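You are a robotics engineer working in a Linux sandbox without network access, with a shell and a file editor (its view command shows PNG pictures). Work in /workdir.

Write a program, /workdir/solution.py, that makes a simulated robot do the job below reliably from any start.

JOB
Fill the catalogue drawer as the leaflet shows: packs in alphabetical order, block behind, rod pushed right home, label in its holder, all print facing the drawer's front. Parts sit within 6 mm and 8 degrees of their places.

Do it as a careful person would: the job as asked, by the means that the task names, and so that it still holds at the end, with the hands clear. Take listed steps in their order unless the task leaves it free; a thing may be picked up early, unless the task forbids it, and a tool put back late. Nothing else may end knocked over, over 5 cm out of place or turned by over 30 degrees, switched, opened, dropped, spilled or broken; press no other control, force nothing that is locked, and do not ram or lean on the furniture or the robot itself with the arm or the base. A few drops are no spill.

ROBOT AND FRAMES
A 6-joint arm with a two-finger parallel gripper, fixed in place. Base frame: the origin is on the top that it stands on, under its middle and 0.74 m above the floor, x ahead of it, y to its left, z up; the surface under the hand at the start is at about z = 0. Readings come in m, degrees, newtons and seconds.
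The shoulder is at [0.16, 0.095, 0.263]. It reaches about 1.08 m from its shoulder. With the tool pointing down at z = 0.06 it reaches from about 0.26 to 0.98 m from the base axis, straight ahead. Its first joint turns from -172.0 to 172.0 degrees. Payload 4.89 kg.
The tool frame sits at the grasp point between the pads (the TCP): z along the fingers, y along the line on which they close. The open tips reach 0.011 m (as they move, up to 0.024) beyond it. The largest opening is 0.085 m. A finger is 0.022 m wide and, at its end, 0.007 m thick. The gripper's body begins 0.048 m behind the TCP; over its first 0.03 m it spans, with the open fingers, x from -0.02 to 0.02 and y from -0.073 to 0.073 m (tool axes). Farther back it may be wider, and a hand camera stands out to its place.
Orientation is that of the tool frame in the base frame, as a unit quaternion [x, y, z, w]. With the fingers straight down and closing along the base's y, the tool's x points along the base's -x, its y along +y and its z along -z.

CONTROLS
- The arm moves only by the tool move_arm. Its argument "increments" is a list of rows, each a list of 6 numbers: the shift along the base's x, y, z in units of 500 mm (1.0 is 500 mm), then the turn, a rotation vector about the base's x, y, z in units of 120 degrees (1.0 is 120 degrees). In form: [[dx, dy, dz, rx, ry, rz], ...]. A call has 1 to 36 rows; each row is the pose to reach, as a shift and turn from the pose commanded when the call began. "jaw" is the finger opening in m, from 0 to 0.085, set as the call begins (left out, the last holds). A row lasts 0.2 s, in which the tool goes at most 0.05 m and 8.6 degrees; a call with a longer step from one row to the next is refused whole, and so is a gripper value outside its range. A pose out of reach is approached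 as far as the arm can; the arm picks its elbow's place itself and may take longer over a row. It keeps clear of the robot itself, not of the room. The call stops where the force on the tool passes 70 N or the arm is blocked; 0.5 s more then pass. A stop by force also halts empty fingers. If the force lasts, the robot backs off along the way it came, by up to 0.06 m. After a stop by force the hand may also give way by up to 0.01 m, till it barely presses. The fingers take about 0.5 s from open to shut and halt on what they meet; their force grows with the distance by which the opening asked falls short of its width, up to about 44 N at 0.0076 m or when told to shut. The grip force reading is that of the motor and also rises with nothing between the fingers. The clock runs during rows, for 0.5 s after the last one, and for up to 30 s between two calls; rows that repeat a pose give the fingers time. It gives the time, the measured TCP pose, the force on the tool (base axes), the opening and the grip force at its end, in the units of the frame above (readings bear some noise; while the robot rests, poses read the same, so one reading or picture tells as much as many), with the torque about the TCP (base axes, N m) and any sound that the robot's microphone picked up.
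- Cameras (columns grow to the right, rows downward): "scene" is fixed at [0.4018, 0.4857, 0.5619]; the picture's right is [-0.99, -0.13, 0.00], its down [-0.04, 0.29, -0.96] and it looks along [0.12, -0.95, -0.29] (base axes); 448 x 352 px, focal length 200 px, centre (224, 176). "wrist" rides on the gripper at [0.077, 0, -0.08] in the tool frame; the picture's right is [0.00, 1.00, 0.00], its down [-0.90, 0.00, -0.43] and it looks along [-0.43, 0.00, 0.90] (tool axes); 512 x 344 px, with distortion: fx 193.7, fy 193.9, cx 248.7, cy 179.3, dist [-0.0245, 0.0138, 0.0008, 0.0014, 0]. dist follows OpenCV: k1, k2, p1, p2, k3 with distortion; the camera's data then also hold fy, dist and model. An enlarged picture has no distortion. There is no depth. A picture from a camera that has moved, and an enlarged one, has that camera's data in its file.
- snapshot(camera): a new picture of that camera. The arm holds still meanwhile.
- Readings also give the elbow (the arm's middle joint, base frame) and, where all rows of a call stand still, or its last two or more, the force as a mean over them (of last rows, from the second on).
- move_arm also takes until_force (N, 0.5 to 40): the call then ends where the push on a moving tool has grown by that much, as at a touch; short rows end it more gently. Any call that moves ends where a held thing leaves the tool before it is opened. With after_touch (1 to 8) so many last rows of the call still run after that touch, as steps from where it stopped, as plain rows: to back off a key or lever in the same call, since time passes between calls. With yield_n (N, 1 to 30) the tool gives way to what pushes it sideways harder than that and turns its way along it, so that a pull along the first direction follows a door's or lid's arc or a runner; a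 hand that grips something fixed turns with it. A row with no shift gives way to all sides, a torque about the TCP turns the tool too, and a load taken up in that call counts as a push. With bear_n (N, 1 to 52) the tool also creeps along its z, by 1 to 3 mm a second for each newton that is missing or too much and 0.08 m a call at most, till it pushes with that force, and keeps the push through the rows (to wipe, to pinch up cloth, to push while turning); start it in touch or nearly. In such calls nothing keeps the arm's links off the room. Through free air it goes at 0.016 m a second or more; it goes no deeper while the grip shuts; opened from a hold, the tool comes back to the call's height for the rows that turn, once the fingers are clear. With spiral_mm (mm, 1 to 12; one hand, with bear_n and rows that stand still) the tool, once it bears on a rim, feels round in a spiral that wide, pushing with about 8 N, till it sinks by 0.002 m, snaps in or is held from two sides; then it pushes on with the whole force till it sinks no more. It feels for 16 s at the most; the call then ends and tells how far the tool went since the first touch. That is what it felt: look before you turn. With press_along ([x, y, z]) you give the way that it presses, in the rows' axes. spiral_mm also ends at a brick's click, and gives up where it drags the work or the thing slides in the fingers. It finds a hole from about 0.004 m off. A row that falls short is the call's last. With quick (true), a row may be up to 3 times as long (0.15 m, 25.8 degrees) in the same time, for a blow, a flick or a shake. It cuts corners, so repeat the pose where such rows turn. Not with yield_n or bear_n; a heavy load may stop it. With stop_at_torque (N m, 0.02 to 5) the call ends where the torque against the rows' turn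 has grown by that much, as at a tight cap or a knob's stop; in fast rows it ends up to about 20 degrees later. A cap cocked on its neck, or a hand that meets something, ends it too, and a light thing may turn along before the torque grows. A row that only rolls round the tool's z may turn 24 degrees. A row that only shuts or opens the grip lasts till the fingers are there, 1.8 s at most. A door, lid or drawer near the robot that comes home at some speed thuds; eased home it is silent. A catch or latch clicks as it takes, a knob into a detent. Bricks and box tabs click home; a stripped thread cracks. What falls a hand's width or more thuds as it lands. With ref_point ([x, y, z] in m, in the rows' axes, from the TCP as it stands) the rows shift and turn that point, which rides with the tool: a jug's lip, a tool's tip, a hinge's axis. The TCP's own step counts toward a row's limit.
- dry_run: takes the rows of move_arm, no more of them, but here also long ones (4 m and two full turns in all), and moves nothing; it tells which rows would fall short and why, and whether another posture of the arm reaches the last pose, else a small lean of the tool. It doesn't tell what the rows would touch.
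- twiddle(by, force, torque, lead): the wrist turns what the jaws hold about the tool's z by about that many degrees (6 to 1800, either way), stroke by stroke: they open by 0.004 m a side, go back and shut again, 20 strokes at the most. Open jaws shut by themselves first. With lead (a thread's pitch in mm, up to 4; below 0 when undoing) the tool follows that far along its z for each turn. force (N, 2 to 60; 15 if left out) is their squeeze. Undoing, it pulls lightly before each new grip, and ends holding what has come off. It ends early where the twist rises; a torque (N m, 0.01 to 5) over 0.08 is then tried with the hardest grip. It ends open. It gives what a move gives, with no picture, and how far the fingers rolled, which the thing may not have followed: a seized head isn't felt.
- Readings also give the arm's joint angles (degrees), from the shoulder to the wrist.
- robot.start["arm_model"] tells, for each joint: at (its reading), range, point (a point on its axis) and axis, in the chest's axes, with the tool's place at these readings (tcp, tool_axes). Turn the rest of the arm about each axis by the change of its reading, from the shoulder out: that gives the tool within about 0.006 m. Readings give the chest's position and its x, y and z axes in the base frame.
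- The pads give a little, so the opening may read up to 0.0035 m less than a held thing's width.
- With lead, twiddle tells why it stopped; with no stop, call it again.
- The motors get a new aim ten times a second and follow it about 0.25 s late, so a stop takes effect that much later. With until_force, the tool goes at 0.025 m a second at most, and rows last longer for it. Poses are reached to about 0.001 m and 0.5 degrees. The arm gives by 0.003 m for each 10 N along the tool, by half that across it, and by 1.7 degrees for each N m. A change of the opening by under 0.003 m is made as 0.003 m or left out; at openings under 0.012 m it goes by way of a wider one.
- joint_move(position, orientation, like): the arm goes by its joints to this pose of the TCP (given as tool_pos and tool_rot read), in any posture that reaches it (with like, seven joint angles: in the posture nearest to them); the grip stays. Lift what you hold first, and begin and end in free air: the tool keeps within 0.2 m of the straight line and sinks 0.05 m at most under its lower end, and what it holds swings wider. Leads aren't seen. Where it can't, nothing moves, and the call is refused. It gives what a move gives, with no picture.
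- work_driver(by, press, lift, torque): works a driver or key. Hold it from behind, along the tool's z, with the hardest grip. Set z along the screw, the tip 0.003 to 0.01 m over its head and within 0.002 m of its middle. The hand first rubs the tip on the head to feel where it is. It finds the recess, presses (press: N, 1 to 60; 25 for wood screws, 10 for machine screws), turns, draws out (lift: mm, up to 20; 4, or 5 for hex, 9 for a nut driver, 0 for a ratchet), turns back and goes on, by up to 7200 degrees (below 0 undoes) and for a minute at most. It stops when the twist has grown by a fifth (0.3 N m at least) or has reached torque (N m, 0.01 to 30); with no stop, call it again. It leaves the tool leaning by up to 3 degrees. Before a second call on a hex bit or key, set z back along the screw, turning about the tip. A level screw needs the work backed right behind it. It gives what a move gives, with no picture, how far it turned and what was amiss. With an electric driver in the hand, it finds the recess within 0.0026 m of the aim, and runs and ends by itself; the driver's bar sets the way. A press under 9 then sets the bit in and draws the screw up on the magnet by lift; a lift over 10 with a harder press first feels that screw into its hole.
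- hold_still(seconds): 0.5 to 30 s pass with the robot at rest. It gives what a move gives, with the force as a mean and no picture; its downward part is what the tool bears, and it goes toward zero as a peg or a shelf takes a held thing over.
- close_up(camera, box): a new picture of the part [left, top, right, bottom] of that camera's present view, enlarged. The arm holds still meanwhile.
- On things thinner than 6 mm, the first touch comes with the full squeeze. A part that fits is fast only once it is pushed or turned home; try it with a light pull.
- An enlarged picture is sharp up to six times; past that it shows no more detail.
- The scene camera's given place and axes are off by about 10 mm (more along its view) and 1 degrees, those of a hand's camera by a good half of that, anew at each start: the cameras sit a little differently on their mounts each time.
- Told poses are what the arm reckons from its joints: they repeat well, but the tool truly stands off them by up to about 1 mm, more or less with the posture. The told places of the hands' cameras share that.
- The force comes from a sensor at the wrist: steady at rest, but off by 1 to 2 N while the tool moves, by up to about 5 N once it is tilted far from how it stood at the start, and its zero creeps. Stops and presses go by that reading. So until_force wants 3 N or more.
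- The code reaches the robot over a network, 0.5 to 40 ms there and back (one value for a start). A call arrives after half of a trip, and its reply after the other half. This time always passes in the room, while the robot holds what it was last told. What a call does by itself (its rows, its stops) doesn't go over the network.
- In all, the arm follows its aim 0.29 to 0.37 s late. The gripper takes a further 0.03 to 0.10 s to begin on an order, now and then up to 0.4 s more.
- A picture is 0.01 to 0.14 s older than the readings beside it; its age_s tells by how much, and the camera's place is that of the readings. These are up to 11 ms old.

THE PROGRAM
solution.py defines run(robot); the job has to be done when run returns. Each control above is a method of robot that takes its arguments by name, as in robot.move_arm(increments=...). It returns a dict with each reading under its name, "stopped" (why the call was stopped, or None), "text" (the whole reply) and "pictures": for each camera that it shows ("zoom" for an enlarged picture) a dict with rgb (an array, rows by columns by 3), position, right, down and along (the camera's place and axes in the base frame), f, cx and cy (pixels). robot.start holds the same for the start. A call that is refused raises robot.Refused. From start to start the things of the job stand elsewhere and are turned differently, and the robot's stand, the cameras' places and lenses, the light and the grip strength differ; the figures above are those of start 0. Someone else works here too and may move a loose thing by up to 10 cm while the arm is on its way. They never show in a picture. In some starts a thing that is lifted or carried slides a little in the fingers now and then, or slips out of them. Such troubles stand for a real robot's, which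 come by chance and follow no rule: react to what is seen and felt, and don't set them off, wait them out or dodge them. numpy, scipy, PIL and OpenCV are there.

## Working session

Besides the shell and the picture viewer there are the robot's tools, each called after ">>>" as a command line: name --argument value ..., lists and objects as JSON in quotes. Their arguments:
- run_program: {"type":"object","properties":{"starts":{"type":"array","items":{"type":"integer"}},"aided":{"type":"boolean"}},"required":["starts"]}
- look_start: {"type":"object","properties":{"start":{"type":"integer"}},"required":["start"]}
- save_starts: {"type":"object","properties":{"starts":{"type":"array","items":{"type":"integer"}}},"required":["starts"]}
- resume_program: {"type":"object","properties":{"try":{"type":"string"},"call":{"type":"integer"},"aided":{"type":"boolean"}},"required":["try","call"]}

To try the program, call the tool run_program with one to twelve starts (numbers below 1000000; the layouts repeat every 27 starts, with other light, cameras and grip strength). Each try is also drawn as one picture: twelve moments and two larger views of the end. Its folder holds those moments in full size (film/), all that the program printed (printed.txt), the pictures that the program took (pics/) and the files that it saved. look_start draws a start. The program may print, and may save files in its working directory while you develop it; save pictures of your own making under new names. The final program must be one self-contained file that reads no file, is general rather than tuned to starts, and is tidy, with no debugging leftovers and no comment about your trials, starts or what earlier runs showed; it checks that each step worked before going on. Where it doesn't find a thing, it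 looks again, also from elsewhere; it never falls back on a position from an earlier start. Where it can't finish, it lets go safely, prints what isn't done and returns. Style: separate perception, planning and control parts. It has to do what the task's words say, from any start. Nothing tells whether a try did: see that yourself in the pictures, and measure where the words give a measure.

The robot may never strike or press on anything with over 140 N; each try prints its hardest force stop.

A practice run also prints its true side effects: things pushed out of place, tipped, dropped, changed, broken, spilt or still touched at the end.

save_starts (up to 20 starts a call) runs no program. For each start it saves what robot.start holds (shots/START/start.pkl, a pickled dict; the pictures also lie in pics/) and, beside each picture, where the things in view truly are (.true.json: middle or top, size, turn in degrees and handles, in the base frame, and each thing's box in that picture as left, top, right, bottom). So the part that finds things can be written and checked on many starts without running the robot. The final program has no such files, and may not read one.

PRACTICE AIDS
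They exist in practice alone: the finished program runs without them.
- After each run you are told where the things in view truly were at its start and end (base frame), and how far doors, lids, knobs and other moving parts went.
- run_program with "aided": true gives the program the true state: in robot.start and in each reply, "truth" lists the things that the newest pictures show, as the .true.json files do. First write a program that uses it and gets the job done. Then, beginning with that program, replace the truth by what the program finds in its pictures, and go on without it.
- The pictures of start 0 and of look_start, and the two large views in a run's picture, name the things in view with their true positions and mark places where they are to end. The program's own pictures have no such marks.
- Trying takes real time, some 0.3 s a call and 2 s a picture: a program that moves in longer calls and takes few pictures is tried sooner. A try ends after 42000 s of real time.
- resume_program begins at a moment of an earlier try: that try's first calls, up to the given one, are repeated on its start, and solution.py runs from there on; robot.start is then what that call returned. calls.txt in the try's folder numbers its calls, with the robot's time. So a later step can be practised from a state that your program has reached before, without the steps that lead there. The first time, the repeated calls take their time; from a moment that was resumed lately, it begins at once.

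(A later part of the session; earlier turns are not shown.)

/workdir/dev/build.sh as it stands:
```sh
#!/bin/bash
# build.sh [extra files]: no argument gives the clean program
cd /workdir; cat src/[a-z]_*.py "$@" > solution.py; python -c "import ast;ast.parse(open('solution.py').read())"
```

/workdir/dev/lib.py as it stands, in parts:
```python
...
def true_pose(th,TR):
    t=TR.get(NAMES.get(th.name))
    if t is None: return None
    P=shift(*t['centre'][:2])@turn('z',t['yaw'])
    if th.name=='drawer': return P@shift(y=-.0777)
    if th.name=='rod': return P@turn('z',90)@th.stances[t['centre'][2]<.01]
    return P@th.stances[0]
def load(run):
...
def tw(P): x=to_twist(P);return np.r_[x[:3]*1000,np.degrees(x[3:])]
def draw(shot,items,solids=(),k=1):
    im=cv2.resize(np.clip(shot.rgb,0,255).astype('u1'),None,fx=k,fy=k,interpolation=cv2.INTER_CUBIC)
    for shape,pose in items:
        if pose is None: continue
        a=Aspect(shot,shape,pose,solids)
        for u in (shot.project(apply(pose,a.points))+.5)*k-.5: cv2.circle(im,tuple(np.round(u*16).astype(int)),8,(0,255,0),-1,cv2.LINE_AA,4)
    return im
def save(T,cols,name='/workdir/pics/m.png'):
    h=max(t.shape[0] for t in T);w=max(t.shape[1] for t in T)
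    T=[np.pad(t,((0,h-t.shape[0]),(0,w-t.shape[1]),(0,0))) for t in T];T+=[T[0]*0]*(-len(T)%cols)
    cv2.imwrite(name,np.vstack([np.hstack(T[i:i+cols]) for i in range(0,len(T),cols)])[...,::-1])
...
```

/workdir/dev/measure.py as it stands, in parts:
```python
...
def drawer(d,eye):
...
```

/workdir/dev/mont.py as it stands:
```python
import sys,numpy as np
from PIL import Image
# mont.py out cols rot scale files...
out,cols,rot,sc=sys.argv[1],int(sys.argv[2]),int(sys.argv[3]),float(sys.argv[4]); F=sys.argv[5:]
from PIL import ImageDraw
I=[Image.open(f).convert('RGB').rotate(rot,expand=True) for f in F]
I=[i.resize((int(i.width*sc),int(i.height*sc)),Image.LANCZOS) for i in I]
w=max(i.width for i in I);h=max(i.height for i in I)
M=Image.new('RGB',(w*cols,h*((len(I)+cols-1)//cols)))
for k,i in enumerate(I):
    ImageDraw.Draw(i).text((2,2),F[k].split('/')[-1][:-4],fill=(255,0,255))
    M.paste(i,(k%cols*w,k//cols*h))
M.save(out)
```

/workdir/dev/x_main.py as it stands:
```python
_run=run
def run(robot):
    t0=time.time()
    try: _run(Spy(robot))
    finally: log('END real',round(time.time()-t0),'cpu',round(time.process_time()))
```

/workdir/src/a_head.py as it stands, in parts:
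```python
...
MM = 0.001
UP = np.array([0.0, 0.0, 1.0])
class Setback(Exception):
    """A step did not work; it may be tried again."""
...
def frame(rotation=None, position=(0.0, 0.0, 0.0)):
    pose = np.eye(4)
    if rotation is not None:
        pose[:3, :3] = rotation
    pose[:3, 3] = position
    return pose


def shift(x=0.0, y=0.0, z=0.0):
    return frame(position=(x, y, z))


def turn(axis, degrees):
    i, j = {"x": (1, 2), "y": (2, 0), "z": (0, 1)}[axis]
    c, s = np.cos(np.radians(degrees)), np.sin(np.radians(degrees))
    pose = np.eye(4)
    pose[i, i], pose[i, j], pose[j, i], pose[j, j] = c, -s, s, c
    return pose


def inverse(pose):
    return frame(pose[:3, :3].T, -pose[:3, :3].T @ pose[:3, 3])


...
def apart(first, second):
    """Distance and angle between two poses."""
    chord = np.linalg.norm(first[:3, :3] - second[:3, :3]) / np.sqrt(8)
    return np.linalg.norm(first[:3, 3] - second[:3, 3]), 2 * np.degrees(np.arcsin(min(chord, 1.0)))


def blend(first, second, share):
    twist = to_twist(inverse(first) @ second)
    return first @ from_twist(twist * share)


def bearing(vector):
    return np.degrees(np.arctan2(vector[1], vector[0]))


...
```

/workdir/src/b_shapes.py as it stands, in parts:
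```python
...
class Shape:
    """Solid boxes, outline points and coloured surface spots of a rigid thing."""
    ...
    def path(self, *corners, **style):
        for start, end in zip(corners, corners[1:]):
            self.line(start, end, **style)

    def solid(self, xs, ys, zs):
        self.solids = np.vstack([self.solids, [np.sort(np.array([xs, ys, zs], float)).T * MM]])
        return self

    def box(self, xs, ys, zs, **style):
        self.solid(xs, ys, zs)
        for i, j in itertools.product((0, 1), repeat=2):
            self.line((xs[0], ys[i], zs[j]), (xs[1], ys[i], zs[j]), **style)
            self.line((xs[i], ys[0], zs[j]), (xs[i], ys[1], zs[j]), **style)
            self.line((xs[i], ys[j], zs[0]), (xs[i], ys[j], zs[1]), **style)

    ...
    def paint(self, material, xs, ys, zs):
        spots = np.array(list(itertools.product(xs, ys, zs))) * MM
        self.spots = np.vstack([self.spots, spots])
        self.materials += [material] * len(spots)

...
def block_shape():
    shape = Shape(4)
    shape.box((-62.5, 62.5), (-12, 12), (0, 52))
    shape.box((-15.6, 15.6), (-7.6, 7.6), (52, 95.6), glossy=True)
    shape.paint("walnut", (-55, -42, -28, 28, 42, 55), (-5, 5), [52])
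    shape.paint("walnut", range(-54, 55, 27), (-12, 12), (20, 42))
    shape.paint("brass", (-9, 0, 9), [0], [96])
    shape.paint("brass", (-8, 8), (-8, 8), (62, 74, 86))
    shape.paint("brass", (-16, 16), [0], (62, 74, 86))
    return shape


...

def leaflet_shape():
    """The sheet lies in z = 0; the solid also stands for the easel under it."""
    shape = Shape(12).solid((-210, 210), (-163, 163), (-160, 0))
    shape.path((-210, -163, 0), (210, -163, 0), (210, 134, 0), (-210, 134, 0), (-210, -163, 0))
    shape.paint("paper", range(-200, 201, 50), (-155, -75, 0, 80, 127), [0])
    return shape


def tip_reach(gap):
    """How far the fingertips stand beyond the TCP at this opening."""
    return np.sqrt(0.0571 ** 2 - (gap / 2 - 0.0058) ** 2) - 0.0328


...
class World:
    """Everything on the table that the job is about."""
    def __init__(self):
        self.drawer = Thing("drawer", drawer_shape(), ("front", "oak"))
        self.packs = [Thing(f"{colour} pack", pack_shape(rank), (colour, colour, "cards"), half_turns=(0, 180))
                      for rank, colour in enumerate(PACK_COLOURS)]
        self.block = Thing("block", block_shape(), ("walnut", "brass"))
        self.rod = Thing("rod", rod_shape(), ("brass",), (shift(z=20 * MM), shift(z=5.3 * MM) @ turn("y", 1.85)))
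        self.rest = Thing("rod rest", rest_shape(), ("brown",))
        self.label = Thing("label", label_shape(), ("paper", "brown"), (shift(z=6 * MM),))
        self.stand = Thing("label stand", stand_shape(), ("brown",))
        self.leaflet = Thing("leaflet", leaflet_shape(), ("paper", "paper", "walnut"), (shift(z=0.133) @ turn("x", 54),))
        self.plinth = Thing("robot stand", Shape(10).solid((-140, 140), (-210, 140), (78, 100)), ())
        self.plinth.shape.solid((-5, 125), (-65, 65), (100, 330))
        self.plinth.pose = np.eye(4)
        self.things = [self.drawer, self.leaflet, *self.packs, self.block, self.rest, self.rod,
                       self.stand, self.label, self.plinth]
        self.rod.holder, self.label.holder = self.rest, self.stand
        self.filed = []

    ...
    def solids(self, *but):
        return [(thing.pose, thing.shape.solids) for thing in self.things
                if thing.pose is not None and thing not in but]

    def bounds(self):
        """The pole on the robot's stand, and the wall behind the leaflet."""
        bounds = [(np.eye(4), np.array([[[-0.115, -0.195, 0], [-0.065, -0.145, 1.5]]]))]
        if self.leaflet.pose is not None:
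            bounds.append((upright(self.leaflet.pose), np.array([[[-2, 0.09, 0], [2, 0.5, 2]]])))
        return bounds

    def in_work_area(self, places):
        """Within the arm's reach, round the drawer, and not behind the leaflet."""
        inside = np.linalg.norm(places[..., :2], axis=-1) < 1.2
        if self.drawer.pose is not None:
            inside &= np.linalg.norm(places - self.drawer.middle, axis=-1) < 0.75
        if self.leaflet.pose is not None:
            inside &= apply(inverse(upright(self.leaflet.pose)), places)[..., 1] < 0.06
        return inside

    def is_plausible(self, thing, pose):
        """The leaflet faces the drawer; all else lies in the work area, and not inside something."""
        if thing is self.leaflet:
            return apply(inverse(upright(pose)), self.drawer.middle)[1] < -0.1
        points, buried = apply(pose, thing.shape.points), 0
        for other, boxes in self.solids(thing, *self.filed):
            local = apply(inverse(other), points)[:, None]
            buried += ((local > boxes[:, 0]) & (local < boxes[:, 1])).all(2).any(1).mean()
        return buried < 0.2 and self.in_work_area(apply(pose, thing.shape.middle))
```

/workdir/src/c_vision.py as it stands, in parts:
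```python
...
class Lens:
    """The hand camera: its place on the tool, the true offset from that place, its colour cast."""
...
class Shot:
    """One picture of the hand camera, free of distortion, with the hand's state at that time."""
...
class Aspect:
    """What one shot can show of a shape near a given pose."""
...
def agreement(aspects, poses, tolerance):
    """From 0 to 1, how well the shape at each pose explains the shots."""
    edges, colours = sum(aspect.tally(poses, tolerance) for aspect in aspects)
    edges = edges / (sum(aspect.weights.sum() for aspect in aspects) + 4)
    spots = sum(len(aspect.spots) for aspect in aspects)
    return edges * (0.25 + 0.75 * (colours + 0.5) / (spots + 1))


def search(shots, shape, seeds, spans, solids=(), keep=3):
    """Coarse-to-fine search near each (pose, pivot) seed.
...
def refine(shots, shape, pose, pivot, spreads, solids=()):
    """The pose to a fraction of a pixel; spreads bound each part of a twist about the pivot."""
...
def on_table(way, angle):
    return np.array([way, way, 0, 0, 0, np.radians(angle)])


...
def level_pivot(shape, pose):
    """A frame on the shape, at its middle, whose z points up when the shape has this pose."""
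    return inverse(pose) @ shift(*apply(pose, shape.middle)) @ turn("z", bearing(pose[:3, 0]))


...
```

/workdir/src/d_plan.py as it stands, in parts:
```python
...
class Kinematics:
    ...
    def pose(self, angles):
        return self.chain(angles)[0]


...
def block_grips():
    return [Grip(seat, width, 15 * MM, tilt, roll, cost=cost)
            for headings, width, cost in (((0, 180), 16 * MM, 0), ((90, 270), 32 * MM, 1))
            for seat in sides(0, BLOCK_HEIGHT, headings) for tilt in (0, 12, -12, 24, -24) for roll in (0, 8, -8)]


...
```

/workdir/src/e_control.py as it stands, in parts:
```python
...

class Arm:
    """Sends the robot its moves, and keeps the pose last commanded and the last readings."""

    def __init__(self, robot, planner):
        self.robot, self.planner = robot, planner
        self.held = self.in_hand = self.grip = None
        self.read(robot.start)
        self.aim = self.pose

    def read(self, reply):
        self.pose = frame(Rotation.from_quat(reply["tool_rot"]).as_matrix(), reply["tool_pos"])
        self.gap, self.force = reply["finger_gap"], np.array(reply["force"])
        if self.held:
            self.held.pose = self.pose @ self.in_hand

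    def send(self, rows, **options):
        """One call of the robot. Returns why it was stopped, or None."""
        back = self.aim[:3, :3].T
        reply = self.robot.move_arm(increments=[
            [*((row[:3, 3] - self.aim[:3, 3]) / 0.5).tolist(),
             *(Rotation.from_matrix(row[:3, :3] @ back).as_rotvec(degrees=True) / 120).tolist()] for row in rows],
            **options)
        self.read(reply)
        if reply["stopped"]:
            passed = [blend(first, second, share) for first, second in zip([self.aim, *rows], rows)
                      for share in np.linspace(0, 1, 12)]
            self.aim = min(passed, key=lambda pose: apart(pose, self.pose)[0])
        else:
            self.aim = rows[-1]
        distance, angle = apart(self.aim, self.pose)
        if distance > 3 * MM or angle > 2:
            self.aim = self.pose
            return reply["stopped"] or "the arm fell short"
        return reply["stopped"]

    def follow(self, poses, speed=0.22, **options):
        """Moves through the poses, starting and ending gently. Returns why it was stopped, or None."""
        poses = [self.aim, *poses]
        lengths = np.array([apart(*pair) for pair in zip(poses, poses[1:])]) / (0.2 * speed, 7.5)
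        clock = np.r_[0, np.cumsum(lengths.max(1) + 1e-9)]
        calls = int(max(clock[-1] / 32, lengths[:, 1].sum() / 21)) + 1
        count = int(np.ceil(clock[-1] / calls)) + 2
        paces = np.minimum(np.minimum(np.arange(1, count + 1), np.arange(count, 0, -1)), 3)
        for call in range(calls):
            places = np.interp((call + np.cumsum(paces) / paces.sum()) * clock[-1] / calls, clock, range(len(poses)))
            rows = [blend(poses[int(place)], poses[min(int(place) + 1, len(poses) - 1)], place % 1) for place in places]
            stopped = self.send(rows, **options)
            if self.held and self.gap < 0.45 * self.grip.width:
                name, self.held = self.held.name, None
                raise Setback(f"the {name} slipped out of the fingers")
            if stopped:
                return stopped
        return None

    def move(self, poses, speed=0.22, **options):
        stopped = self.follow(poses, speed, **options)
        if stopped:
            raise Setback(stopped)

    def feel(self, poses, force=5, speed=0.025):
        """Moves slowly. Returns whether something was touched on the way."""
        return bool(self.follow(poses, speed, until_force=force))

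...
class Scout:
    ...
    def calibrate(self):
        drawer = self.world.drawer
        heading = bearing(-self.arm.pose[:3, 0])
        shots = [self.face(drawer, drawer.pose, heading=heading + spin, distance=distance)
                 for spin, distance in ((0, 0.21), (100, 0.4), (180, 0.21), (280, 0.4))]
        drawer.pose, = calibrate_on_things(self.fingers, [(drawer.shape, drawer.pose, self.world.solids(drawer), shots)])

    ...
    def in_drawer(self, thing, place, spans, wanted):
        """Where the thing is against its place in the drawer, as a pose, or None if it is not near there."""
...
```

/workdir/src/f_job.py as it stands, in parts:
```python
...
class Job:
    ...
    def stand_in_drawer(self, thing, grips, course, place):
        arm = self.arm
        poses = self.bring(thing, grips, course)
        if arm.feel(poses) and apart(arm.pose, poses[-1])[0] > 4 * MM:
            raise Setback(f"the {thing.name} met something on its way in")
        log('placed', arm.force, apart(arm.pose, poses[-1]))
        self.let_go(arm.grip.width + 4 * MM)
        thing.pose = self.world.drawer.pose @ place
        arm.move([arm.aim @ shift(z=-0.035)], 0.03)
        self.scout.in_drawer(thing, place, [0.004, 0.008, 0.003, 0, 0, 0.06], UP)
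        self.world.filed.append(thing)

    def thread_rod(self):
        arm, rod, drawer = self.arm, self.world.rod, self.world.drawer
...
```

>>> run_program --starts '[4]' --aided true

```text
start 4: the program crashed; ended at 126 s after 61 calls; force stops 0; side effects: none; picture: runs/011_start4/film.png
truly, at the start (base frame, m): oak catalogue drawer middle [0.178, 0.38, 0.048], turned 82.0 degrees; red card pack middle [0.35, 0.226, 0.046], turned -60.0 degrees; yellow card pack middle [0.156, 0.778, 0.046], turned 119.0 degrees; green card pack middle [0.327, 0.681, 0.046], turned -89.0 degrees; blue card pack middle [0.048, 0.563, 0.046], turned -139.0 degrees; purple card pack middle [0.376, 0.702, 0.046], turned -95.0 degrees; follower block middle [0.254, 0.609, 0.048], turned -65.0 degrees; brass card rod middle [0.217, 0.135, 0.02], turned -12.0 degrees; drawer label middle [0.328, 0.104, 0.022], turned -87.0 degrees
truly, at the end (base frame, m): oak catalogue drawer middle [0.178, 0.38, 0.048], turned 67.0 degrees; red card pack middle [0.222, 0.362, 0.052], turned 67.0 degrees; yellow card pack middle [0.156, 0.778, 0.046], turned 119.0 degrees; green card pack middle [0.327, 0.681, 0.046], turned -89.0 degrees; blue card pack middle [0.048, 0.563, 0.046], turned -139.0 degrees; purple card pack middle [0.376, 0.702, 0.046], turned -95.0 degrees; follower block middle [0.254, 0.609, 0.048], turned -65.0 degrees; brass card rod middle [0.217, 0.135, 0.02], turned -12.0 degrees; drawer label middle [0.328, 0.104, 0.022], turned -87.0 degrees; rod rest middle [0.216, 0.135, 0.012], turned -102.0 degrees; slotted label stand middle [0.328, 0.104, 0.007], turned -87.0 degrees; catalogue leaflet middle [0.551, 0.428, 0.133], turned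 -82.0 degrees
Traceback (most recent call last):
  File "solution.py", line 1654, in run
    try: _run(Spy(robot))
         ~~~~^^^^^^^^^^^^
  File "solution.py", line 1596, in run
    Job(robot).run()
    ~~~~~~~~~~~~~~^^
  File "solution.py", line 1588, in run
    self.stand_in_drawer(pack, pack_grips(), pack_course(rank), slot(rank))
    ~~~~~~~~~~~~~~~~~~~~^^^^^^^^^^^^^^^^^^^^^^^^^^^^^^^^^^^^^^^^^^^^^^^^^^^
  File "solution.py", line 1532, in stand_in_drawer
    self.scout.in_drawer(thing, place, [0.004, 0.008, 0.003, 0, 0, 0.06], UP)
    ~~~~~~~~~~~~~~~~~~~~^^^^^^^^^^^^^^^^^^^^^^^^^^^^^^^^^^^^^^^^^^^^^^^^^^^^^
  File "solution.py", line 1408, in in_drawer
    whole = self.face(drawer, drawer.pose, wanted=drawer.pose[:3, :3] @ wanted, focus=apply(place, thing.shape.middle))
  File "solution.py", line 1305, in face
    self.arm.go(self.planner.view(self.arm.room(), self.arm.aim, self.lens.mount, target, screens, **wishes))
                ~~~~~~~~~~~~~~~~~^^^^^^^^^^^^^^^^^^^^^^^^^^^^^^^^^^^^^^^^^^^^^^^^^^^^^^^^^^^^^^^^^^^^^^^^^^^
  File "solution.py", line 1100, in view
    raise Setback("there is no place to look from")
<run_path>.Setback: there is no place to look from
```

```bash
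cd /workdir; wc src/*; cat runs/011_start4/log.txt | tail -12; python - <<'E'
s=open('src/f_job.py').read()
s=s.replace('''        self.scout.in_drawer(thing, place, [0.004, 0.008, 0.003, 0, 0, 0.06], UP)
        self.world.filed.append(thing)
''','''        self.world.filed.append(thing)
        self.scout.in_drawer(thing, place, [0.004, 0.008, 0.003, 0, 0, 0.06], UP)
''')
open('src/f_job.py','w').write(s)
s=open('src/e_control.py').read()
s=s.replace('''        drawer = self.world.drawer
        whole =''','''        drawer = self.world.drawer
        thing.pose = None
        whole =''')
open('src/e_control.py','w').write(s)
E
dev/build.sh dev/hooks.py dev/x_main.py
```

```text
   97   314  2615 src/a_head.py
  284  1649 13110 src/b_shapes.py
  408  2577 21760 src/c_vision.py
  379  2540 19652 src/d_plan.py
  254  1281 12365 src/e_control.py
  174   717  7922 src/f_job.py
 1596  9078 77424 total
[32 65] accept label stand [0.76 0.76 0.29 0.29] [328.07 103.53   6.33] -87.1 T[328. 104.   7.] y-87.0 t0
[34 68] accept label [0.6  0.51 0.16 0.13] [328.03 103.52  22.02] 92.9 T[328. 104.  22.] y-87.0 t0
[36 71] accept drawer [0.6] [177.81 380.22  48.78] 82.0 T[178. 380.  48.] y82.0 t0
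[39 78] gripped drawer 0.0181 [-0.2 -0.2  0.7]
[42 82] hand drawer [-0.66 -0.7  -0.57 -0.57  0.23 -0.08] gap 0.0181 F [-0.1  0.8 -4.9] [177.63 379.62 168.12] T[178. 380. 167.] y67.0 t1
[48 96] accept red pack [0.65 0.61] [350.49 226.39  45.97] -60.1 T[350. 226.  46.] y-60.0 t0
[51 102] gripped red pack 0.0235 [0.  0.5 0. ]
[55 113] hand red pack [-0.08 -0.08 -0.18 -0.19  0.1  -0.02] gap 0.0235 F [ 0.3  0.3 -1.4] [203.61 369.12 168.03] T[204. 369. 168.] y67.0 t12
[56 113] accept drawer [0.47] [177.78 380.73  48.4 ] 67.2 T[178. 380.  48.] y67.0 t0
[57 120] placed [-0.4  0.3 -1. ] (np.float64(0.0005954271044223902), np.float64(0.2333106902534753))
[61 126] SETBACK there is no place to look from
[61 126] END real 89 cpu 23
```

>>> run_program --starts '[4]' --aided true

```text
start 4: the program crashed; ended at 110 s after 54 calls; force stops 0; side effects: none; picture: runs/012_start4/film.png
truly, at the start (base frame, m): oak catalogue drawer middle [0.178, 0.38, 0.048], turned 82.0 degrees; red card pack middle [0.35, 0.226, 0.046], turned -60.0 degrees; yellow card pack middle [0.156, 0.778, 0.046], turned 119.0 degrees; green card pack middle [0.327, 0.681, 0.046], turned -89.0 degrees; blue card pack middle [0.048, 0.563, 0.046], turned -139.0 degrees; purple card pack middle [0.376, 0.702, 0.046], turned -95.0 degrees; follower block middle [0.254, 0.609, 0.048], turned -65.0 degrees; brass card rod middle [0.217, 0.135, 0.02], turned -12.0 degrees; drawer label middle [0.328, 0.104, 0.022], turned -87.0 degrees
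truly, at the end (base frame, m): oak catalogue drawer middle [0.178, 0.381, 0.048], turned 67.0 degrees; red card pack middle [0.344, 0.292, 0.063], turned 68.0 degrees; yellow card pack middle [0.156, 0.778, 0.046], turned 119.0 degrees; green card pack middle [0.327, 0.681, 0.046], turned -89.0 degrees; blue card pack middle [0.048, 0.563, 0.046], turned -139.0 degrees; purple card pack middle [0.376, 0.702, 0.046], turned -95.0 degrees; follower block middle [0.254, 0.609, 0.048], turned -65.0 degrees; brass card rod middle [0.217, 0.135, 0.02], turned -12.0 degrees; drawer label middle [0.328, 0.104, 0.022], turned -87.0 degrees; rod rest middle [0.216, 0.135, 0.012], turned -102.0 degrees; slotted label stand middle [0.328, 0.104, 0.007], turned -87.0 degrees; catalogue leaflet middle [0.551, 0.428, 0.133], turned -82.0 degrees
Traceback (most recent call last):
  File "solution.py", line 1655, in run
    try: _run(Spy(robot))
         ~~~~^^^^^^^^^^^^
  File "solution.py", line 1597, in run
    Job(robot).run()
    ~~~~~~~~~~~~~~^^
  File "solution.py", line 1589, in run
    self.stand_in_drawer(pack, pack_grips(), pack_course(rank), slot(rank))
    ~~~~~~~~~~~~~~~~~~~~^^^^^^^^^^^^^^^^^^^^^^^^^^^^^^^^^^^^^^^^^^^^^^^^^^^
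  File "solution.py", line 1526, in stand_in_drawer
    poses = self.bring(thing, grips, course)
  File "solution.py", line 1499, in bring
    arm.go(drawer.pose @ course[0] @ inverse(arm.in_hand))
    ~~~~~~^^^^^^^^^^^^^^^^^^^^^^^^^^^^^^^^^^^^^^^^^^^^^^^^
  File "solution.py", line 1264, in go
    self.move(route)
    ~~~~~~~~~^^^^^^^
  File "solution.py", line 1230, in move
    stopped = self.follow(poses, speed, **options)
  File "solution.py", line 1224, in follow
    raise Setback(f"the {name} slipped out of the fingers")
<run_path>.Setback: the red pack slipped out of the fingers
```

```bash
cd /workdir; tail -n +12 runs/012_start4/log.txt
```

```text
[54 110] SETBACK the red pack slipped out of the fingers
[54 110] END real 68 cpu 22
```

```bash
cd /workdir && cat runs/012_start4/log.txt | tail -7; tail -6 runs/012_start4/calls.txt; sed -n 50,56p runs/011_start4/calls.txt
```

```text
[39 77] gripped drawer 0.0181 [-1.5 -0.8  2.4]
[42 82] hand drawer [-1.19 -0.95 -0.51 -0.5   0.48 -0.18] gap 0.0181 F [ 0.5  1.  -4.4] [177.53 379.57 167.21] T[177. 380. 167.] y67.0 t1
[48 95] accept red pack [0.6  0.56] [350.25 226.44  46.01] -60.2 T[350. 226.  46.] y-60.0 t0
[51 102] gripped red pack 0.0235 [-0.4  1.1  0. ]
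[54 110] STOP stopped in row 7: the held thing left the tool; the commanded pose is now the measured one [0.5, 0.3, -0.2] [0.2591, 0.331, 0.2085] 0.0
[54 110] SETBACK the red pack slipped out of the fingers
[54 110] END real 68 cpu 22
49 96.7 s move_arm
50 100.2 s move_arm
51 101.6 s move_arm
52 104.2 s move_arm
53 108.5 s move_arm
54 110.2 s move_arm
50 100.9 s move_arm
51 102.3 s move_arm
52 104.9 s move_arm
53 109.2 s move_arm
54 113.4 s move_arm
55 113.4 s close_up
56 113.6 s close_up
```

View /workdir/runs/012_start4/film.png

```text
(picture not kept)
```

>>> run_program --starts '[2,21]' --aided true

```text
start 2: the program crashed; ended at 272 s after 137 calls; force stops 0; side effects: file block is still touched; picture: runs/013_start2/film.png
truly, at the start (base frame, m): oak catalogue drawer middle [0.547, -0.306, 0.048], turned 124.0 degrees; red card pack middle [0.351, -0.339, 0.046], turned -123.0 degrees; yellow card pack middle [0.898, -0.101, 0.046], turned -121.0 degrees; green card pack middle [0.833, -0.442, 0.046], turned 10.0 degrees; blue card pack middle [0.782, -0.228, 0.046], turned 163.0 degrees; purple card pack middle [0.913, -0.356, 0.046], turned -155.0 degrees; follower block middle [0.755, -0.328, 0.048], turned -137.0 degrees; brass card rod middle [0.38, -0.117, 0.02], turned -62.0 degrees; drawer label middle [0.106, -0.279, 0.022], turned 162.0 degrees; rod rest middle [0.379, -0.118, 0.012], turned -152.0 degrees
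truly, at the end (base frame, m): oak catalogue drawer middle [0.547, -0.306, 0.048], turned 124.0 degrees; red card pack middle [0.585, -0.28, 0.052], turned 124.0 degrees; yellow card pack middle [0.565, -0.294, 0.052], turned 123.0 degrees; green card pack middle [0.545, -0.307, 0.052], turned 123.0 degrees; blue card pack middle [0.525, -0.321, 0.052], turned 123.0 degrees; purple card pack middle [0.503, -0.335, 0.052], turned 123.0 degrees; follower block middle [0.479, -0.351, 0.169], turned -55.0 degrees; drawer label middle [0.106, -0.279, 0.022], turned 162.0 degrees; catalogue leaflet middle [0.524, -0.601, 0.133], turned 178.0 degrees; slotted label stand middle [0.106, -0.279, 0.007], turned 162.0 degrees
Traceback (most recent call last):
  File "solution.py", line 1655, in run
    try: _run(Spy(robot))
         ~~~~^^^^^^^^^^^^
  File "solution.py", line 1597, in run
    Job(robot).run()
    ~~~~~~~~~~~~~~^^
  File "solution.py", line 1590, in run
    self.stand_in_drawer(world.block, block_grips(), block_course(), slot(5))
    ~~~~~~~~~~~~~~~~~~~~^^^^^^^^^^^^^^^^^^^^^^^^^^^^^^^^^^^^^^^^^^^^^^^^^^^^^
  File "solution.py", line 1526, in stand_in_drawer
    poses = self.bring(thing, grips, course)
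  File "solution.py", line 1500, in bring
    return self.line_up(course)
           ~~~~~~~~~~~~^^^^^^^^
  File "solution.py", line 1506, in line_up
    raise Setback("the drawer has been moved")
<run_path>.Setback: the drawer has been moved

start 21: the program crashed; ended at 288 s after 139 calls; force stops 0; side effects: file block is still touched; picture: runs/013_start21/film.png
truly, at the start (base frame, m): oak catalogue drawer middle [0.559, -0.244, 0.048], turned -32.0 degrees; red card pack middle [0.232, -0.483, 0.046], turned -168.0 degrees; yellow card pack middle [0.863, -0.209, 0.046], turned -154.0 degrees; green card pack middle [0.789, -0.383, 0.046], turned 176.0 degrees; blue card pack middle [0.737, -0.131, 0.046], turned -58.0 degrees; purple card pack middle [0.929, -0.386, 0.046], turned 154.0 degrees; follower block middle [0.801, -0.297, 0.048], turned 178.0 degrees; brass card rod middle [0.236, -0.271, 0.005], turned -115.0 degrees; drawer label middle [0.157, -0.4, 0.022], turned -177.0 degrees
truly, at the end (base frame, m): oak catalogue drawer middle [0.559, -0.244, 0.048], turned -32.0 degrees; red card pack middle [0.533, -0.283, 0.052], turned -32.0 degrees; yellow card pack middle [0.547, -0.262, 0.052], turned -32.0 degrees; green card pack middle [0.56, -0.241, 0.052], turned -32.0 degrees; blue card pack middle [0.573, -0.219, 0.052], turned -32.0 degrees; purple card pack middle [0.587, -0.2, 0.052], turned -32.0 degrees; follower block middle [0.604, -0.173, 0.106], turned -32.0 degrees; brass card rod middle [0.236, -0.271, 0.005], turned -115.0 degrees; drawer label middle [0.157, -0.4, 0.022], turned -177.0 degrees; rod rest middle [0.25, -0.18, 0.012], turned 180.0 degrees; catalogue leaflet middle [0.586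, -0.585, 0.133], turned -172.0 degrees
Traceback (most recent call last):
  File "solution.py", line 1655, in run
    try: _run(Spy(robot))
         ~~~~^^^^^^^^^^^^
  File "solution.py", line 1597, in run
    Job(robot).run()
    ~~~~~~~~~~~~~~^^
  File "solution.py", line 1590, in run
    self.stand_in_drawer(world.block, block_grips(), block_course(), slot(5))
    ~~~~~~~~~~~~~~~~~~~~^^^^^^^^^^^^^^^^^^^^^^^^^^^^^^^^^^^^^^^^^^^^^^^^^^^^^
  File "solution.py", line 1528, in stand_in_drawer
    raise Setback(f"the {thing.name} met something on its way in")
<run_path>.Setback: the block met something on its way in
```

```bash
cd /workdir; cat runs/013_start2/log.txt; grep -v 'accept drawer' runs/013_start21/log.txt | tail -22
```

```text
[18 37] accept drawer [0.62] [ 546.25 -307.95   48.42] 123.8 T[ 547. -306.   48.] y124.0 t0
[29 61] accept rod rest [0.52 0.52 0.15 0.15] [ 378.77 -118.24   11.44] 28.0 T[ 379. -118.   12.] y-152.0 t0
[31 65] accept rod [0.64 0.49 0.33 0.25 0.14] [ 376.7  -119.05   20.  ] 27.9 T[ 380. -117.   20.] y-62.0 t0
[33 69] REJECT label stand [0.22 0.21 0.13 0.13] [ 444.99 -329.89    6.35] -56.0 T[ 106. -279.    7.] y162.0 t0
[35 71] REJECT label stand [0.12 0.12 0.08 0.08] [ 588.09 -354.65    6.35] 36.0 T[ 106. -279.    7.] y162.0 t0
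[38 80] REJECT label [0.12 0.11 0.05 0.05] [-151.68 -395.26   22.  ] -89.9 T[ 106. -279.   22.] y162.0 t0
[40 82] REJECT label [0.12 0.1  0.09 0.06] [-134.32 -469.1    22.  ] 89.9 T[ 106. -279.   22.] y162.0 t0
[42 85] accept label [0.54 0.53 0.5  0.5 ] [ 104.72 -279.05   22.01] -18.3 T[ 106. -279.   22.] y162.0 t0
[44 89] accept red pack [0.68 0.59] [ 350.45 -339.26   46.04] -122.8 T[ 351. -339.   46.] y-123.0 t0
[47 96] gripped red pack 0.0237 [ 0.2 -0.4  0.8]
[50 102] hand red pack [-0.32  0.4  -0.85  0.07 -0.14  0.16] gap 0.0237 F [ 0.5  0.1 -1.1] [ 570.27 -291.42  168.74] T[ 570. -291.  169.] y124.0 t12
[51 102] accept drawer [0.53] [ 545.65 -306.77   48.95] 123.7 T[ 547. -306.   48.] y124.0 t0
[52 109] placed [-0.1  0.7 -2.3] (np.float64(0.00041235591140312495), np.float64(0.19935747560730058))
[58 119] accept drawer [0.53] [ 546.08 -307.06   49.04] 123.8 T[ 547. -306.   48.] y124.0 t0
[59 119] in_drawer red pack 0.74 [ 2.07  0.15  2.32  0.   -0.   -0.36] T[ 585. -280.   52.] y123.0 t0 T[ 547. -306.   48.] y124.0 t0
[62 127] accept yellow pack [0.65 0.54] [ 897.46 -101.01   45.98] -121.0 T[ 898. -101.   46.] y-121.0 t0
[65 133] gripped yellow pack 0.0237 [-0.9 -0.5  1.8]
[68 140] hand yellow pack [ 0.69  0.08  0.04 -0.1  -0.22 -0.05] gap 0.0237 F [ 1.4  1.  -1.2] [ 549.08 -303.69  169.51] T[ 549. -304.  170.] y124.0 t11
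[69 140] accept drawer [0.6] [ 545.65 -306.34   49.01] 123.7 T[ 547. -306.   48.] y124.0 t0
[70 147] placed [ 0.1  0.8 -1. ] (np.float64(0.00011480202830697138), np.float64(0.048384485645659274))
[76 157] accept drawer [0.59] [ 546.29 -307.08   49.03] 123.8 T[ 547. -306.   48.] y124.0 t0
[77 157] in_drawer yellow pack 0.78 [ 1.83  0.25  2.44  0.   -0.   -0.32] T[ 564. -294.   52.] y123.0 t0 T[ 547. -306.   48.] y124.0 t0
[79 160] accept green pack [0.67 0.56] [ 832.61 -442.79   45.98] 9.7 T[ 833. -442.   46.] y10.0 t0
[82 166] gripped green pack 0.0237 [0.5 0.5 0.5]
[85 173] hand green pack [ 0.29 -0.27 -0.66 -0.23  0.    0.01] gap 0.0237 F [ 0.7  0.4 -1.7] [ 529.2  -317.78  169.01] T[ 529. -317.  170.] y124.0 t12
[86 173] accept drawer [0.59] [ 545.9  -306.36   48.84] 123.7 T[ 547. -306.   48.] y124.0 t0
[87 180] placed [-0.2  0.4 -1.2] (np.float64(0.0004956064190791037), np.float64(0.301571902276188))
[93 190] accept drawer [0.58] [ 546.15 -306.74   48.86] 123.8 T[ 547. -306.   48.] y124.0 t0
[94 190] in_drawer green pack 0.78 [ 0.05 -0.52 -1.4   0.   -0.   -0.32] T[ 545. -307.   52.] y123.0 t0 T[ 547. -306.   48.] y124.0 t0
[96 194] accept blue pack [0.61 0.48] [ 781.42 -228.71   45.99] 163.3 T[ 782. -228.   46.] y163.0 t0
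[99 200] gripped blue pack 0.0237 [0.6 0.3 0.7]
[102 206] hand blue pack [-0.19 -0.35 -0.72 -0.37 -0.06  0.2 ] gap 0.0237 F [ 0.7  0.9 -1.4] [ 508.69 -331.91  168.74] T[ 509. -332.  169.] y124.0 t12
[103 206] accept drawer [0.56] [ 545.89 -306.34   48.67] 123.7 T[ 547. -306.   48.] y124.0 t0
[104 212] placed [ 0.7  0.4 -2. ] (np.float64(0.00035431461491957814), np.float64(0.3989990511705102))
[110 222] accept drawer [0.61] [ 546.22 -306.65   48.78] 123.7 T[ 547. -306.   48.] y124.0 t0
[111 222] in_drawer blue pack 0.79 [ 1.66 -0.55  2.86  0.   -0.   -0.29] T[ 524. -321.   52.] y123.0 t0 T[ 547. -306.   48.] y124.0 t0
[113 228] accept purple pack [0.64 0.5 ] [ 913.03 -356.63   45.99] -155.1 T[ 913. -356.   46.] y-155.0 t0
[116 235] gripped purple pack 0.0237 [0.  1.  0.1]
[119 241] hand purple pack [-0.31  0.1  -0.   -0.   -0.04 -0.13] gap 0.0237 F [ 0.6  0.  -1.3] [ 487.85 -344.87  169.14] T[ 488. -344.  170.] y123.0 t12
[120 241] accept drawer [0.58] [ 545.8  -306.25   48.75] 123.7 T[ 547. -306.   48.] y124.0 t0
[121 247] placed [-0.4 -0.6 -1.6] (np.float64(0.00016830064269410347), np.float64(0.3112621288136697))
[127 257] accept drawer [0.49] [ 544.05 -306.     48.76] 125.1 T[ 547. -306.   48.] y124.0 t0
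[128 257] in_drawer purple pack 0.44 [  1.22   2.62   4.01  -0.    -0.01 176.97] T[ 503. -335.   52.] y123.0 t0 T[ 547. -306.   48.] y124.0 t0
[130 260] accept block [0.58] [ 754.84 -328.21   47.82] 42.7 T[ 755. -328.   48.] y-137.0 t0
[133 266] gripped block 0.018 [0.8 0.7 0.8]
[136 272] hand block [ 0.9   1.19  1.06  0.95 -0.32  0.13] gap 0.018 F [ 0.7  0.4 -1.6] [ 478.61 -351.66  170.7 ] T[ 479. -352.  170.] y-55.0 t0
[137 272] REJECT drawer [0.28] [ 534.41 -314.71   48.78] 124.3 T[ 547. -306.   48.] y124.0 t0
[137 272] SETBACK the drawer has been moved
[137 272] END real 180 cpu 29
[74 149] accept green pack [0.67 0.57] [ 788.67 -383.15   46.01] 175.6 T[ 789. -383.   46.] y176.0 t0
[77 156] gripped green pack 0.0237 [-0.9  0.4  1.4]
[80 164] hand green pack [ 0.67 -0.57 -1.45 -0.4   0.18 -0.23] gap 0.0237 F [-0.4  0.2 -1.2] [ 570.24 -227.26  167.59] T[ 570. -227.  169.] y-32.0 t12
[82 170] placed [-0.5  0.7 -1.3] (np.float64(0.00020051331731486387), np.float64(0.5272356433590797))
[89 180] in_drawer green pack 0.82 [-1.63  0.18  1.45  0.   -0.    0.15] T[ 560. -241.   52.] y-32.0 t0 T[ 559. -244.   48.] y-32.0 t0
[91 184] accept blue pack [0.64 0.52] [ 737.58 -131.3    46.05] -58.3 T[ 737. -131.   46.] y-58.0 t0
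[94 190] gripped blue pack 0.0237 [-0.5 -0.3  0. ]
[97 195] hand blue pack [ 0.45 -0.05 -1.56 -0.1  -0.21 -0.05] gap 0.0237 F [ 0.   0.2 -1.5] [ 581.81 -205.06  166.73] T[ 581. -205.  168.] y-32.0 t12
[99 201] placed [-0.4  0.5 -1.3] (np.float64(0.0005865996139954051), np.float64(0.2679069892432324))
[106 211] in_drawer blue pack 0.72 [-1.21  0.8   1.42  0.    0.    0.13] T[ 573. -219.   52.] y-32.0 t0 T[ 559. -244.   48.] y-32.0 t0
[109 220] accept purple pack [0.72 0.62] [ 929.09 -386.13   46.02] 154.2 T[ 929. -386.   46.] y154.0 t0
[112 227] accept purple pack [0.65 0.54] [ 929.23 -386.36   46.  ] 154.2 T[ 929. -386.   46.] y154.0 t0
[115 234] gripped purple pack 0.0237 [ 0.4 -1.2 -1.5]
[119 244] hand purple pack [ 0.13 -0.09 -1.27 -0.15 -0.31  0.08] gap 0.0237 F [ 0.3  0.7 -0.7] [ 595.83 -184.44  167.21] T[ 596. -184.  168.] y-32.0 t12
[121 250] placed [ 0.3  0.9 -0.4] (np.float64(4.427146691302138e-05), np.float64(0.24702363450696335))
[128 262] in_drawer purple pack 0.8 [ 1.91 -0.33 -2.87 -0.    0.   -0.08] T[ 587. -200.   52.] y-32.0 t0 T[ 559. -244.   48.] y-32.0 t0
[131 270] accept block [0.64] [ 801.48 -296.84   47.81] 177.6 T[ 801. -297.   48.] y178.0 t0
[134 276] gripped block 0.0179 [-0.2  0.3 -0.1]
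[137 284] hand block [ 0.39 -1.01  0.76 -0.82 -0.1  -0.01] gap 0.0179 F [ 0.3  0.3 -1.5] [ 601.87 -172.97  169.89] T[ 602. -173.  169.] y-32.0 t0
[139 288] STOP stopped in row 18: the force on the tool changed by as much as was asked; the commanded pose now lies on the row's line, as far along as the tool got [0.2, -0.7, 0.2] [0.6032, -0.1741, 0.1631] 0.0179
[139 288] SETBACK the block met something on its way in
[139 288] END real 188 cpu 27
```

```bash
cd /workdir && grep 'accept drawer' runs/013_start21/log.txt | tail -3; python dev/mont.py pics/m.png 3 0 .62 runs/013_start2/v{127*,128*,136*,137*,059*} runs/013_start21/v138*
```

```text
[120 244] accept drawer [0.6] [ 558.64 -243.95   48.15] -32.0 T[ 559. -244.   48.] y-32.0 t0
[127 262] accept drawer [0.53] [ 558.6  -243.81   48.09] -32.0 T[ 559. -244.   48.] y-32.0 t0
[138 284] accept drawer [0.59] [ 560.16 -242.67   47.88] -31.3 T[ 559. -244.   48.] y-32.0 t0
```

View /workdir/pics/m.png

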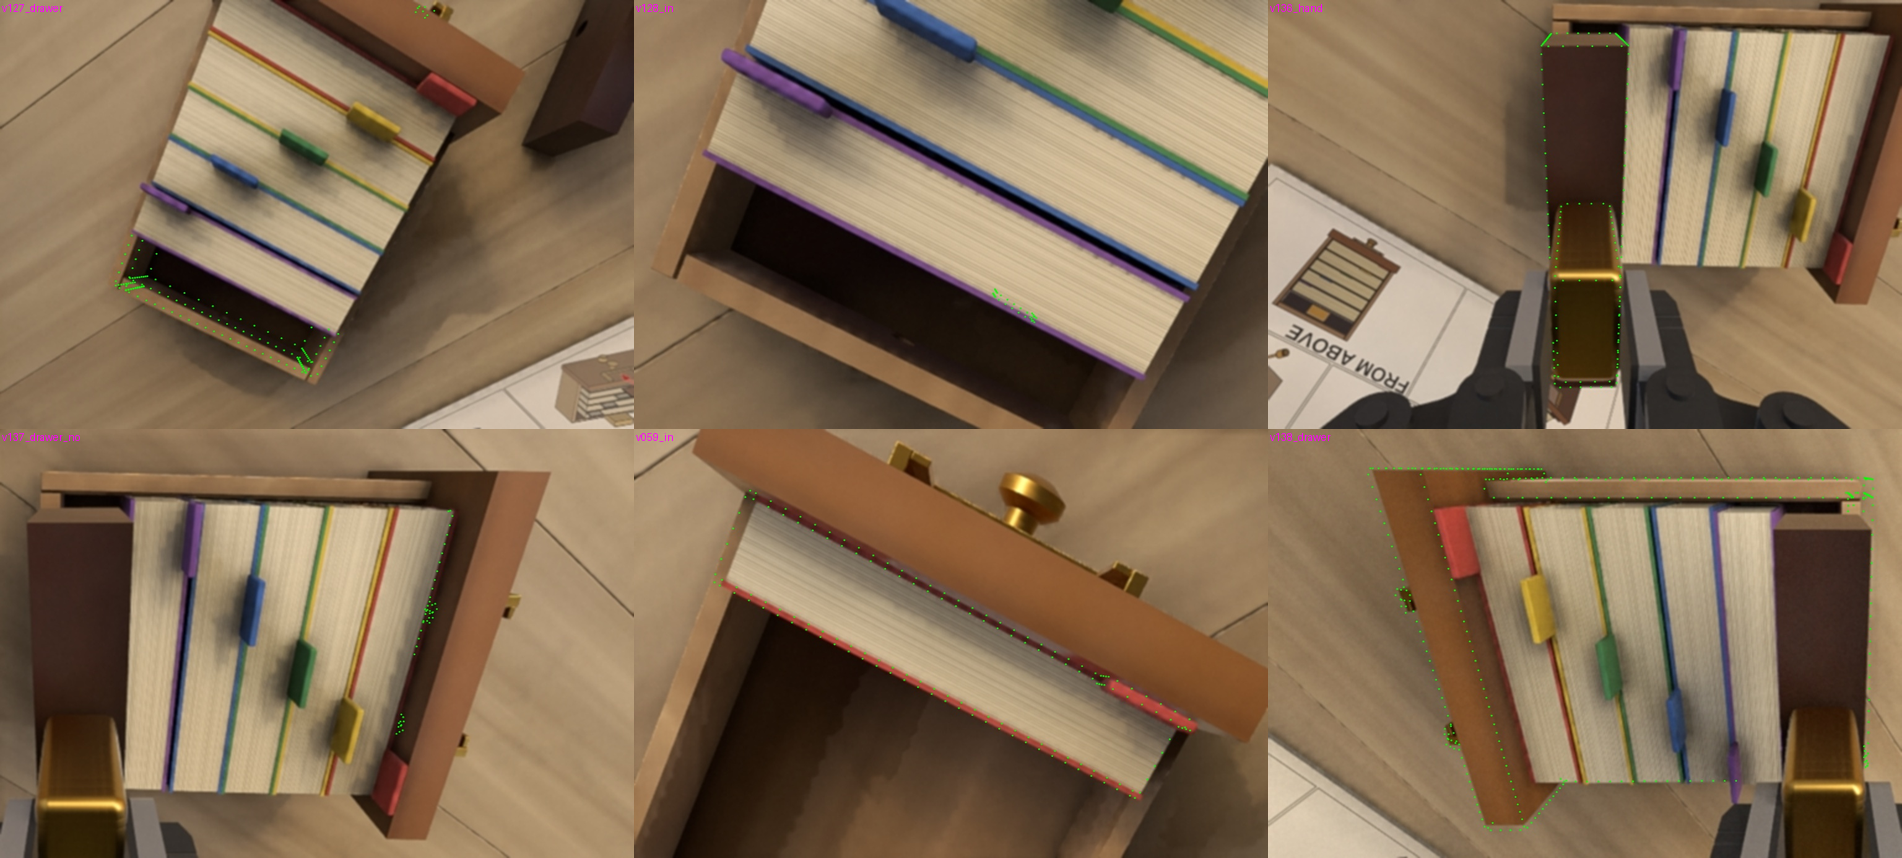

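```bash
cd /workdir && cat >> dev/lib.py <<'E'
def shot_of(f,late=None):
    d=pickle.load(open(f,'rb'));lens=Lens(pickle.load(open(sorted(glob.glob(os.path.dirname(f)+'/s*.pkl'))[0],'rb'))['pic'],d['tool'])
    e=pickle.load(open(late or sorted(glob.glob(os.path.dirname(f)+'/s*.pkl'))[-1],'rb'));lens.offset=e['offset'];lens.table_tone=e['tone']
    W=World()
    for t in W.things: t.pose=d['poses'].get(t.name)
    s=Shot(d['pic'],lens,d['tool'],d['gap']);s.d=d
    return s,W
E
cat > /tmp/a.py <<'E'
exec(open('/workdir/dev/lib.py').read())
F=sorted(glob.glob('runs/013_start2/s*.pkl'));_,W=shot_of(F[-1]);print(tw(W.leaflet.pose),bearing(W.leaflet.pose[:3,0]))
S=[shot_of(f)[0] for f in F[:7]];P=shift(.524,-.601)@turn('z',178)@W.leaflet.stances[0]
save([np.maximum(draw(s,[(W.leaflet.shape,P)]),draw(s,[(W.leaflet.shape,W.leaflet.pose)])[...,[1,0,2]]*np.uint8([1,0,0])) for s in S[:3]],3)
s,W=shot_of('runs/013_start21/s138.pkl');d=W.drawer;so=W.solids(d);pv=level_pivot(d.shape,d.pose)
sc=lambda P:agreement([Aspect(s,d.shape,P,so)],P[None],0)[0]
f=search([s],d.shape,[(d.pose,pv)],on_table(.014,8),so)[0];print(sc(d.pose),f[0],tw(inverse(d.pose)@f[1]))
for P in(d.pose,f[1]):
    R=refine([s],d.shape,P,pv,[0.003, 0.003, 0.0001, 0.0005, 0.0005, 0.03],so);print(sc(R),tw(inverse(d.pose)@R))
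    R=refine([s],d.shape,P,pv,[0.003, 0.003, 0.001, 0.002, 0.002, 0.03],so);print(sc(R),tw(inverse(d.pose)@R))
E
python /tmp/a.py
```

```text
[ 517.18 -607.58  133.      1.12   81.07  159.12] 178.41280950466245
0.62481378127275 0.6332880573459769 [-0.07 -0.13 -0.08 -0.   -0.   -0.  ]
0.36807231370341004 [ 0.26 -0.97 -0.66  0.01 -0.04  0.24]
0.4869682209266971 [ 0.58 -2.62 -3.45  0.08 -0.32  0.25]
0.33296625295126275 [ 0.41 -1.23 -0.82  0.01 -0.03  0.29]
0.4821863237866949 [ 0.75 -3.16 -4.18  0.06 -0.34  0.28]
```

View /workdir/pics/m.png

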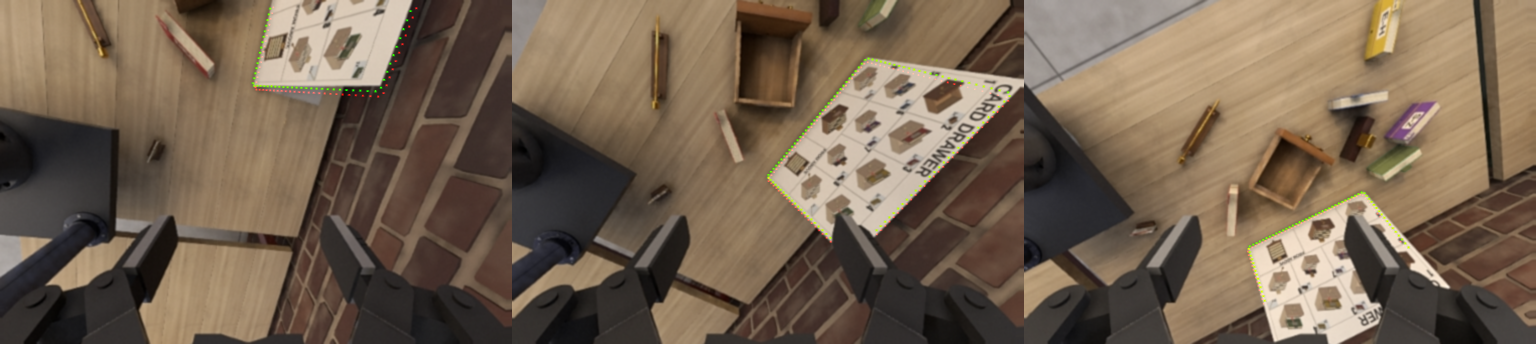

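```bash
cd /workdir && python - <<'E'
s=open('src/a_head.py').read()
s=s.replace('''def inverse(pose):
    return frame(pose[:3, :3].T, -pose[:3, :3].T @ pose[:3, 3])
''','''def inverse(pose):
    return np.linalg.inv(pose)
''')
open('src/a_head.py','w').write(s)
s=open('src/b_shapes.py').read()
a=s.index('def leaflet_shape');b=s.index('def tip_reach')
s=s[:a]+'''def leaflet_shape():
    """The sheet lies in z = 0; the solid also stands for the easel under it."""
    shape = Shape(12).solid((-210, 210), (0, 300), (-190, 0))
    shape.path((-210, 0, 0), (210, 0, 0), (210, 300, 0), (-210, 300, 0), (-210, 0, 0))
    shape.paint("paper", range(-200, 201, 50), (8, 85, 160, 240, 290), [0])
    return shape


'''+s[b:]
s=s.replace('(shift(z=0.133) @ turn("x", 54),)','(turn("x", 62),)').replace('[[[-2, 0.09, 0], [2, 0.5, 2]]]','[[[-2, 0.19, 0], [2, 0.6, 2]]]').replace('[..., 1] < 0.06','[..., 1] < 0.15').replace('self.drawer.middle)[1] < -0.1','self.drawer.middle)[1] < 0')
s=s.replace('shape.box((-15.6, 15.6), (-7.6, 7.6), (52, 95.6), glossy=True)','shape.box((-15.8, 15.8), (-8.6, 8.6), (52, 95.6), glossy=True)').replace('shape.paint("brass", (-8, 8), (-8, 8), (62, 74, 86))','shape.paint("brass", (-8, 8), (-9, 9), (62, 74, 86))')
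open('src/b_shapes.py','w').write(s)
s=open('src/d_plan.py').read()
s=s.replace('((0, 180), 16 * MM, 0)','((0, 180), 18 * MM, 0)')
open('src/d_plan.py','w').write(s)
s=open('src/e_control.py').read()
a=s.index('    def follow');b=s.index('    def move(')
s=s[:a]+'''    def follow(self, legs, speed, **options):
        """Runs through each leg, a list of poses, without a halt. Returns why it was stopped, or None."""
        calls, last = [[]], self.aim
        for leg in legs:
            for rows in paced([last, *leg], speed):
                if calls[-1] and (len(calls[-1]) + len(rows) > 36 or apart(calls[-1][0], rows[-1])[1] > 60):
                    calls.append([])
                calls[-1] += rows
            last = leg[-1]
        for rows in calls:
            stopped = self.send(rows, **options)
            if self.held and self.gap < 0.45 * self.grip.width:
                name, self.held = self.held.name, None
                raise Setback(f"the {name} slipped out of the fingers")
            if stopped:
                return stopped
        return None

'''+s[b:]
s=s.replace('''        stopped = self.follow(poses, speed, **options)
''','''        """Along straight lines from pose to pose."""
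        stopped = self.follow([[pose] for pose in poses], speed, **options)
''').replace('self.follow(poses, speed, until_force=force)','self.follow([[pose] for pose in poses], speed, until_force=force)').replace('''        self.move(route)
''','''        stopped = self.follow([route], 0.22)
        if stopped:
            raise Setback(stopped)
''')
s=s.replace('''class Arm:''','''def paced(poses, speed):
    """Rows that run through the poses, in runs short enough for one call that start and end gently."""
    lengths = np.array([apart(*pair) for pair in zip(poses, poses[1:])]) / (0.2 * speed, 7.5)
    clock = np.r_[0, np.cumsum(lengths.max(1) + 1e-9)]
    runs = int(max(clock[-1] / 32, lengths[:, 1].sum() / 21)) + 1
    count = int(np.ceil(clock[-1] / runs)) + 2
    paces = np.minimum(np.minimum(np.arange(1, count + 1), np.arange(count, 0, -1)), 3)
    for run_ in range(runs):
        places = np.interp((run_ + np.cumsum(paces) / paces.sum()) * clock[-1] / runs, clock, range(len(poses)))
        yield [blend(poses[int(place)], poses[min(int(place) + 1, len(poses) - 1)], place % 1) for place in places]


class Arm:''')
s=s.replace('''        if reply["stopped"]:
            passed''','''        if reply["stopped"] and "measured" in reply["stopped"]:
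            self.aim = self.pose
        elif reply["stopped"]:
            passed''')
open('src/e_control.py','w').write(s)
E
cat > /tmp/a.py <<'E'
exec(open('/workdir/dev/lib.py').read())
F=sorted(glob.glob('runs/013_start2/s*.pkl'));_,W=shot_of(F[-1]);print(np.linalg.det(W.drawer.pose))
S=[shot_of(f)[0] for f in F[:7]];P=shift(.524,-.601)@turn('z',178)@shift(y=-.096)@W.leaflet.stances[0]
save([draw(s,[(W.leaflet.shape,P)]) for s in S[:3]],3)
E
python /tmp/a.py; sed -i "s/    if th.name=='rod': return/    if th.name=='leaflet': P=P@shift(y=-.096)\n    if th.name=='rod': return/" dev/lib.py; dev/build.sh dev/hooks.py dev/x_main.py
```

```text
0.9139262690754235
```

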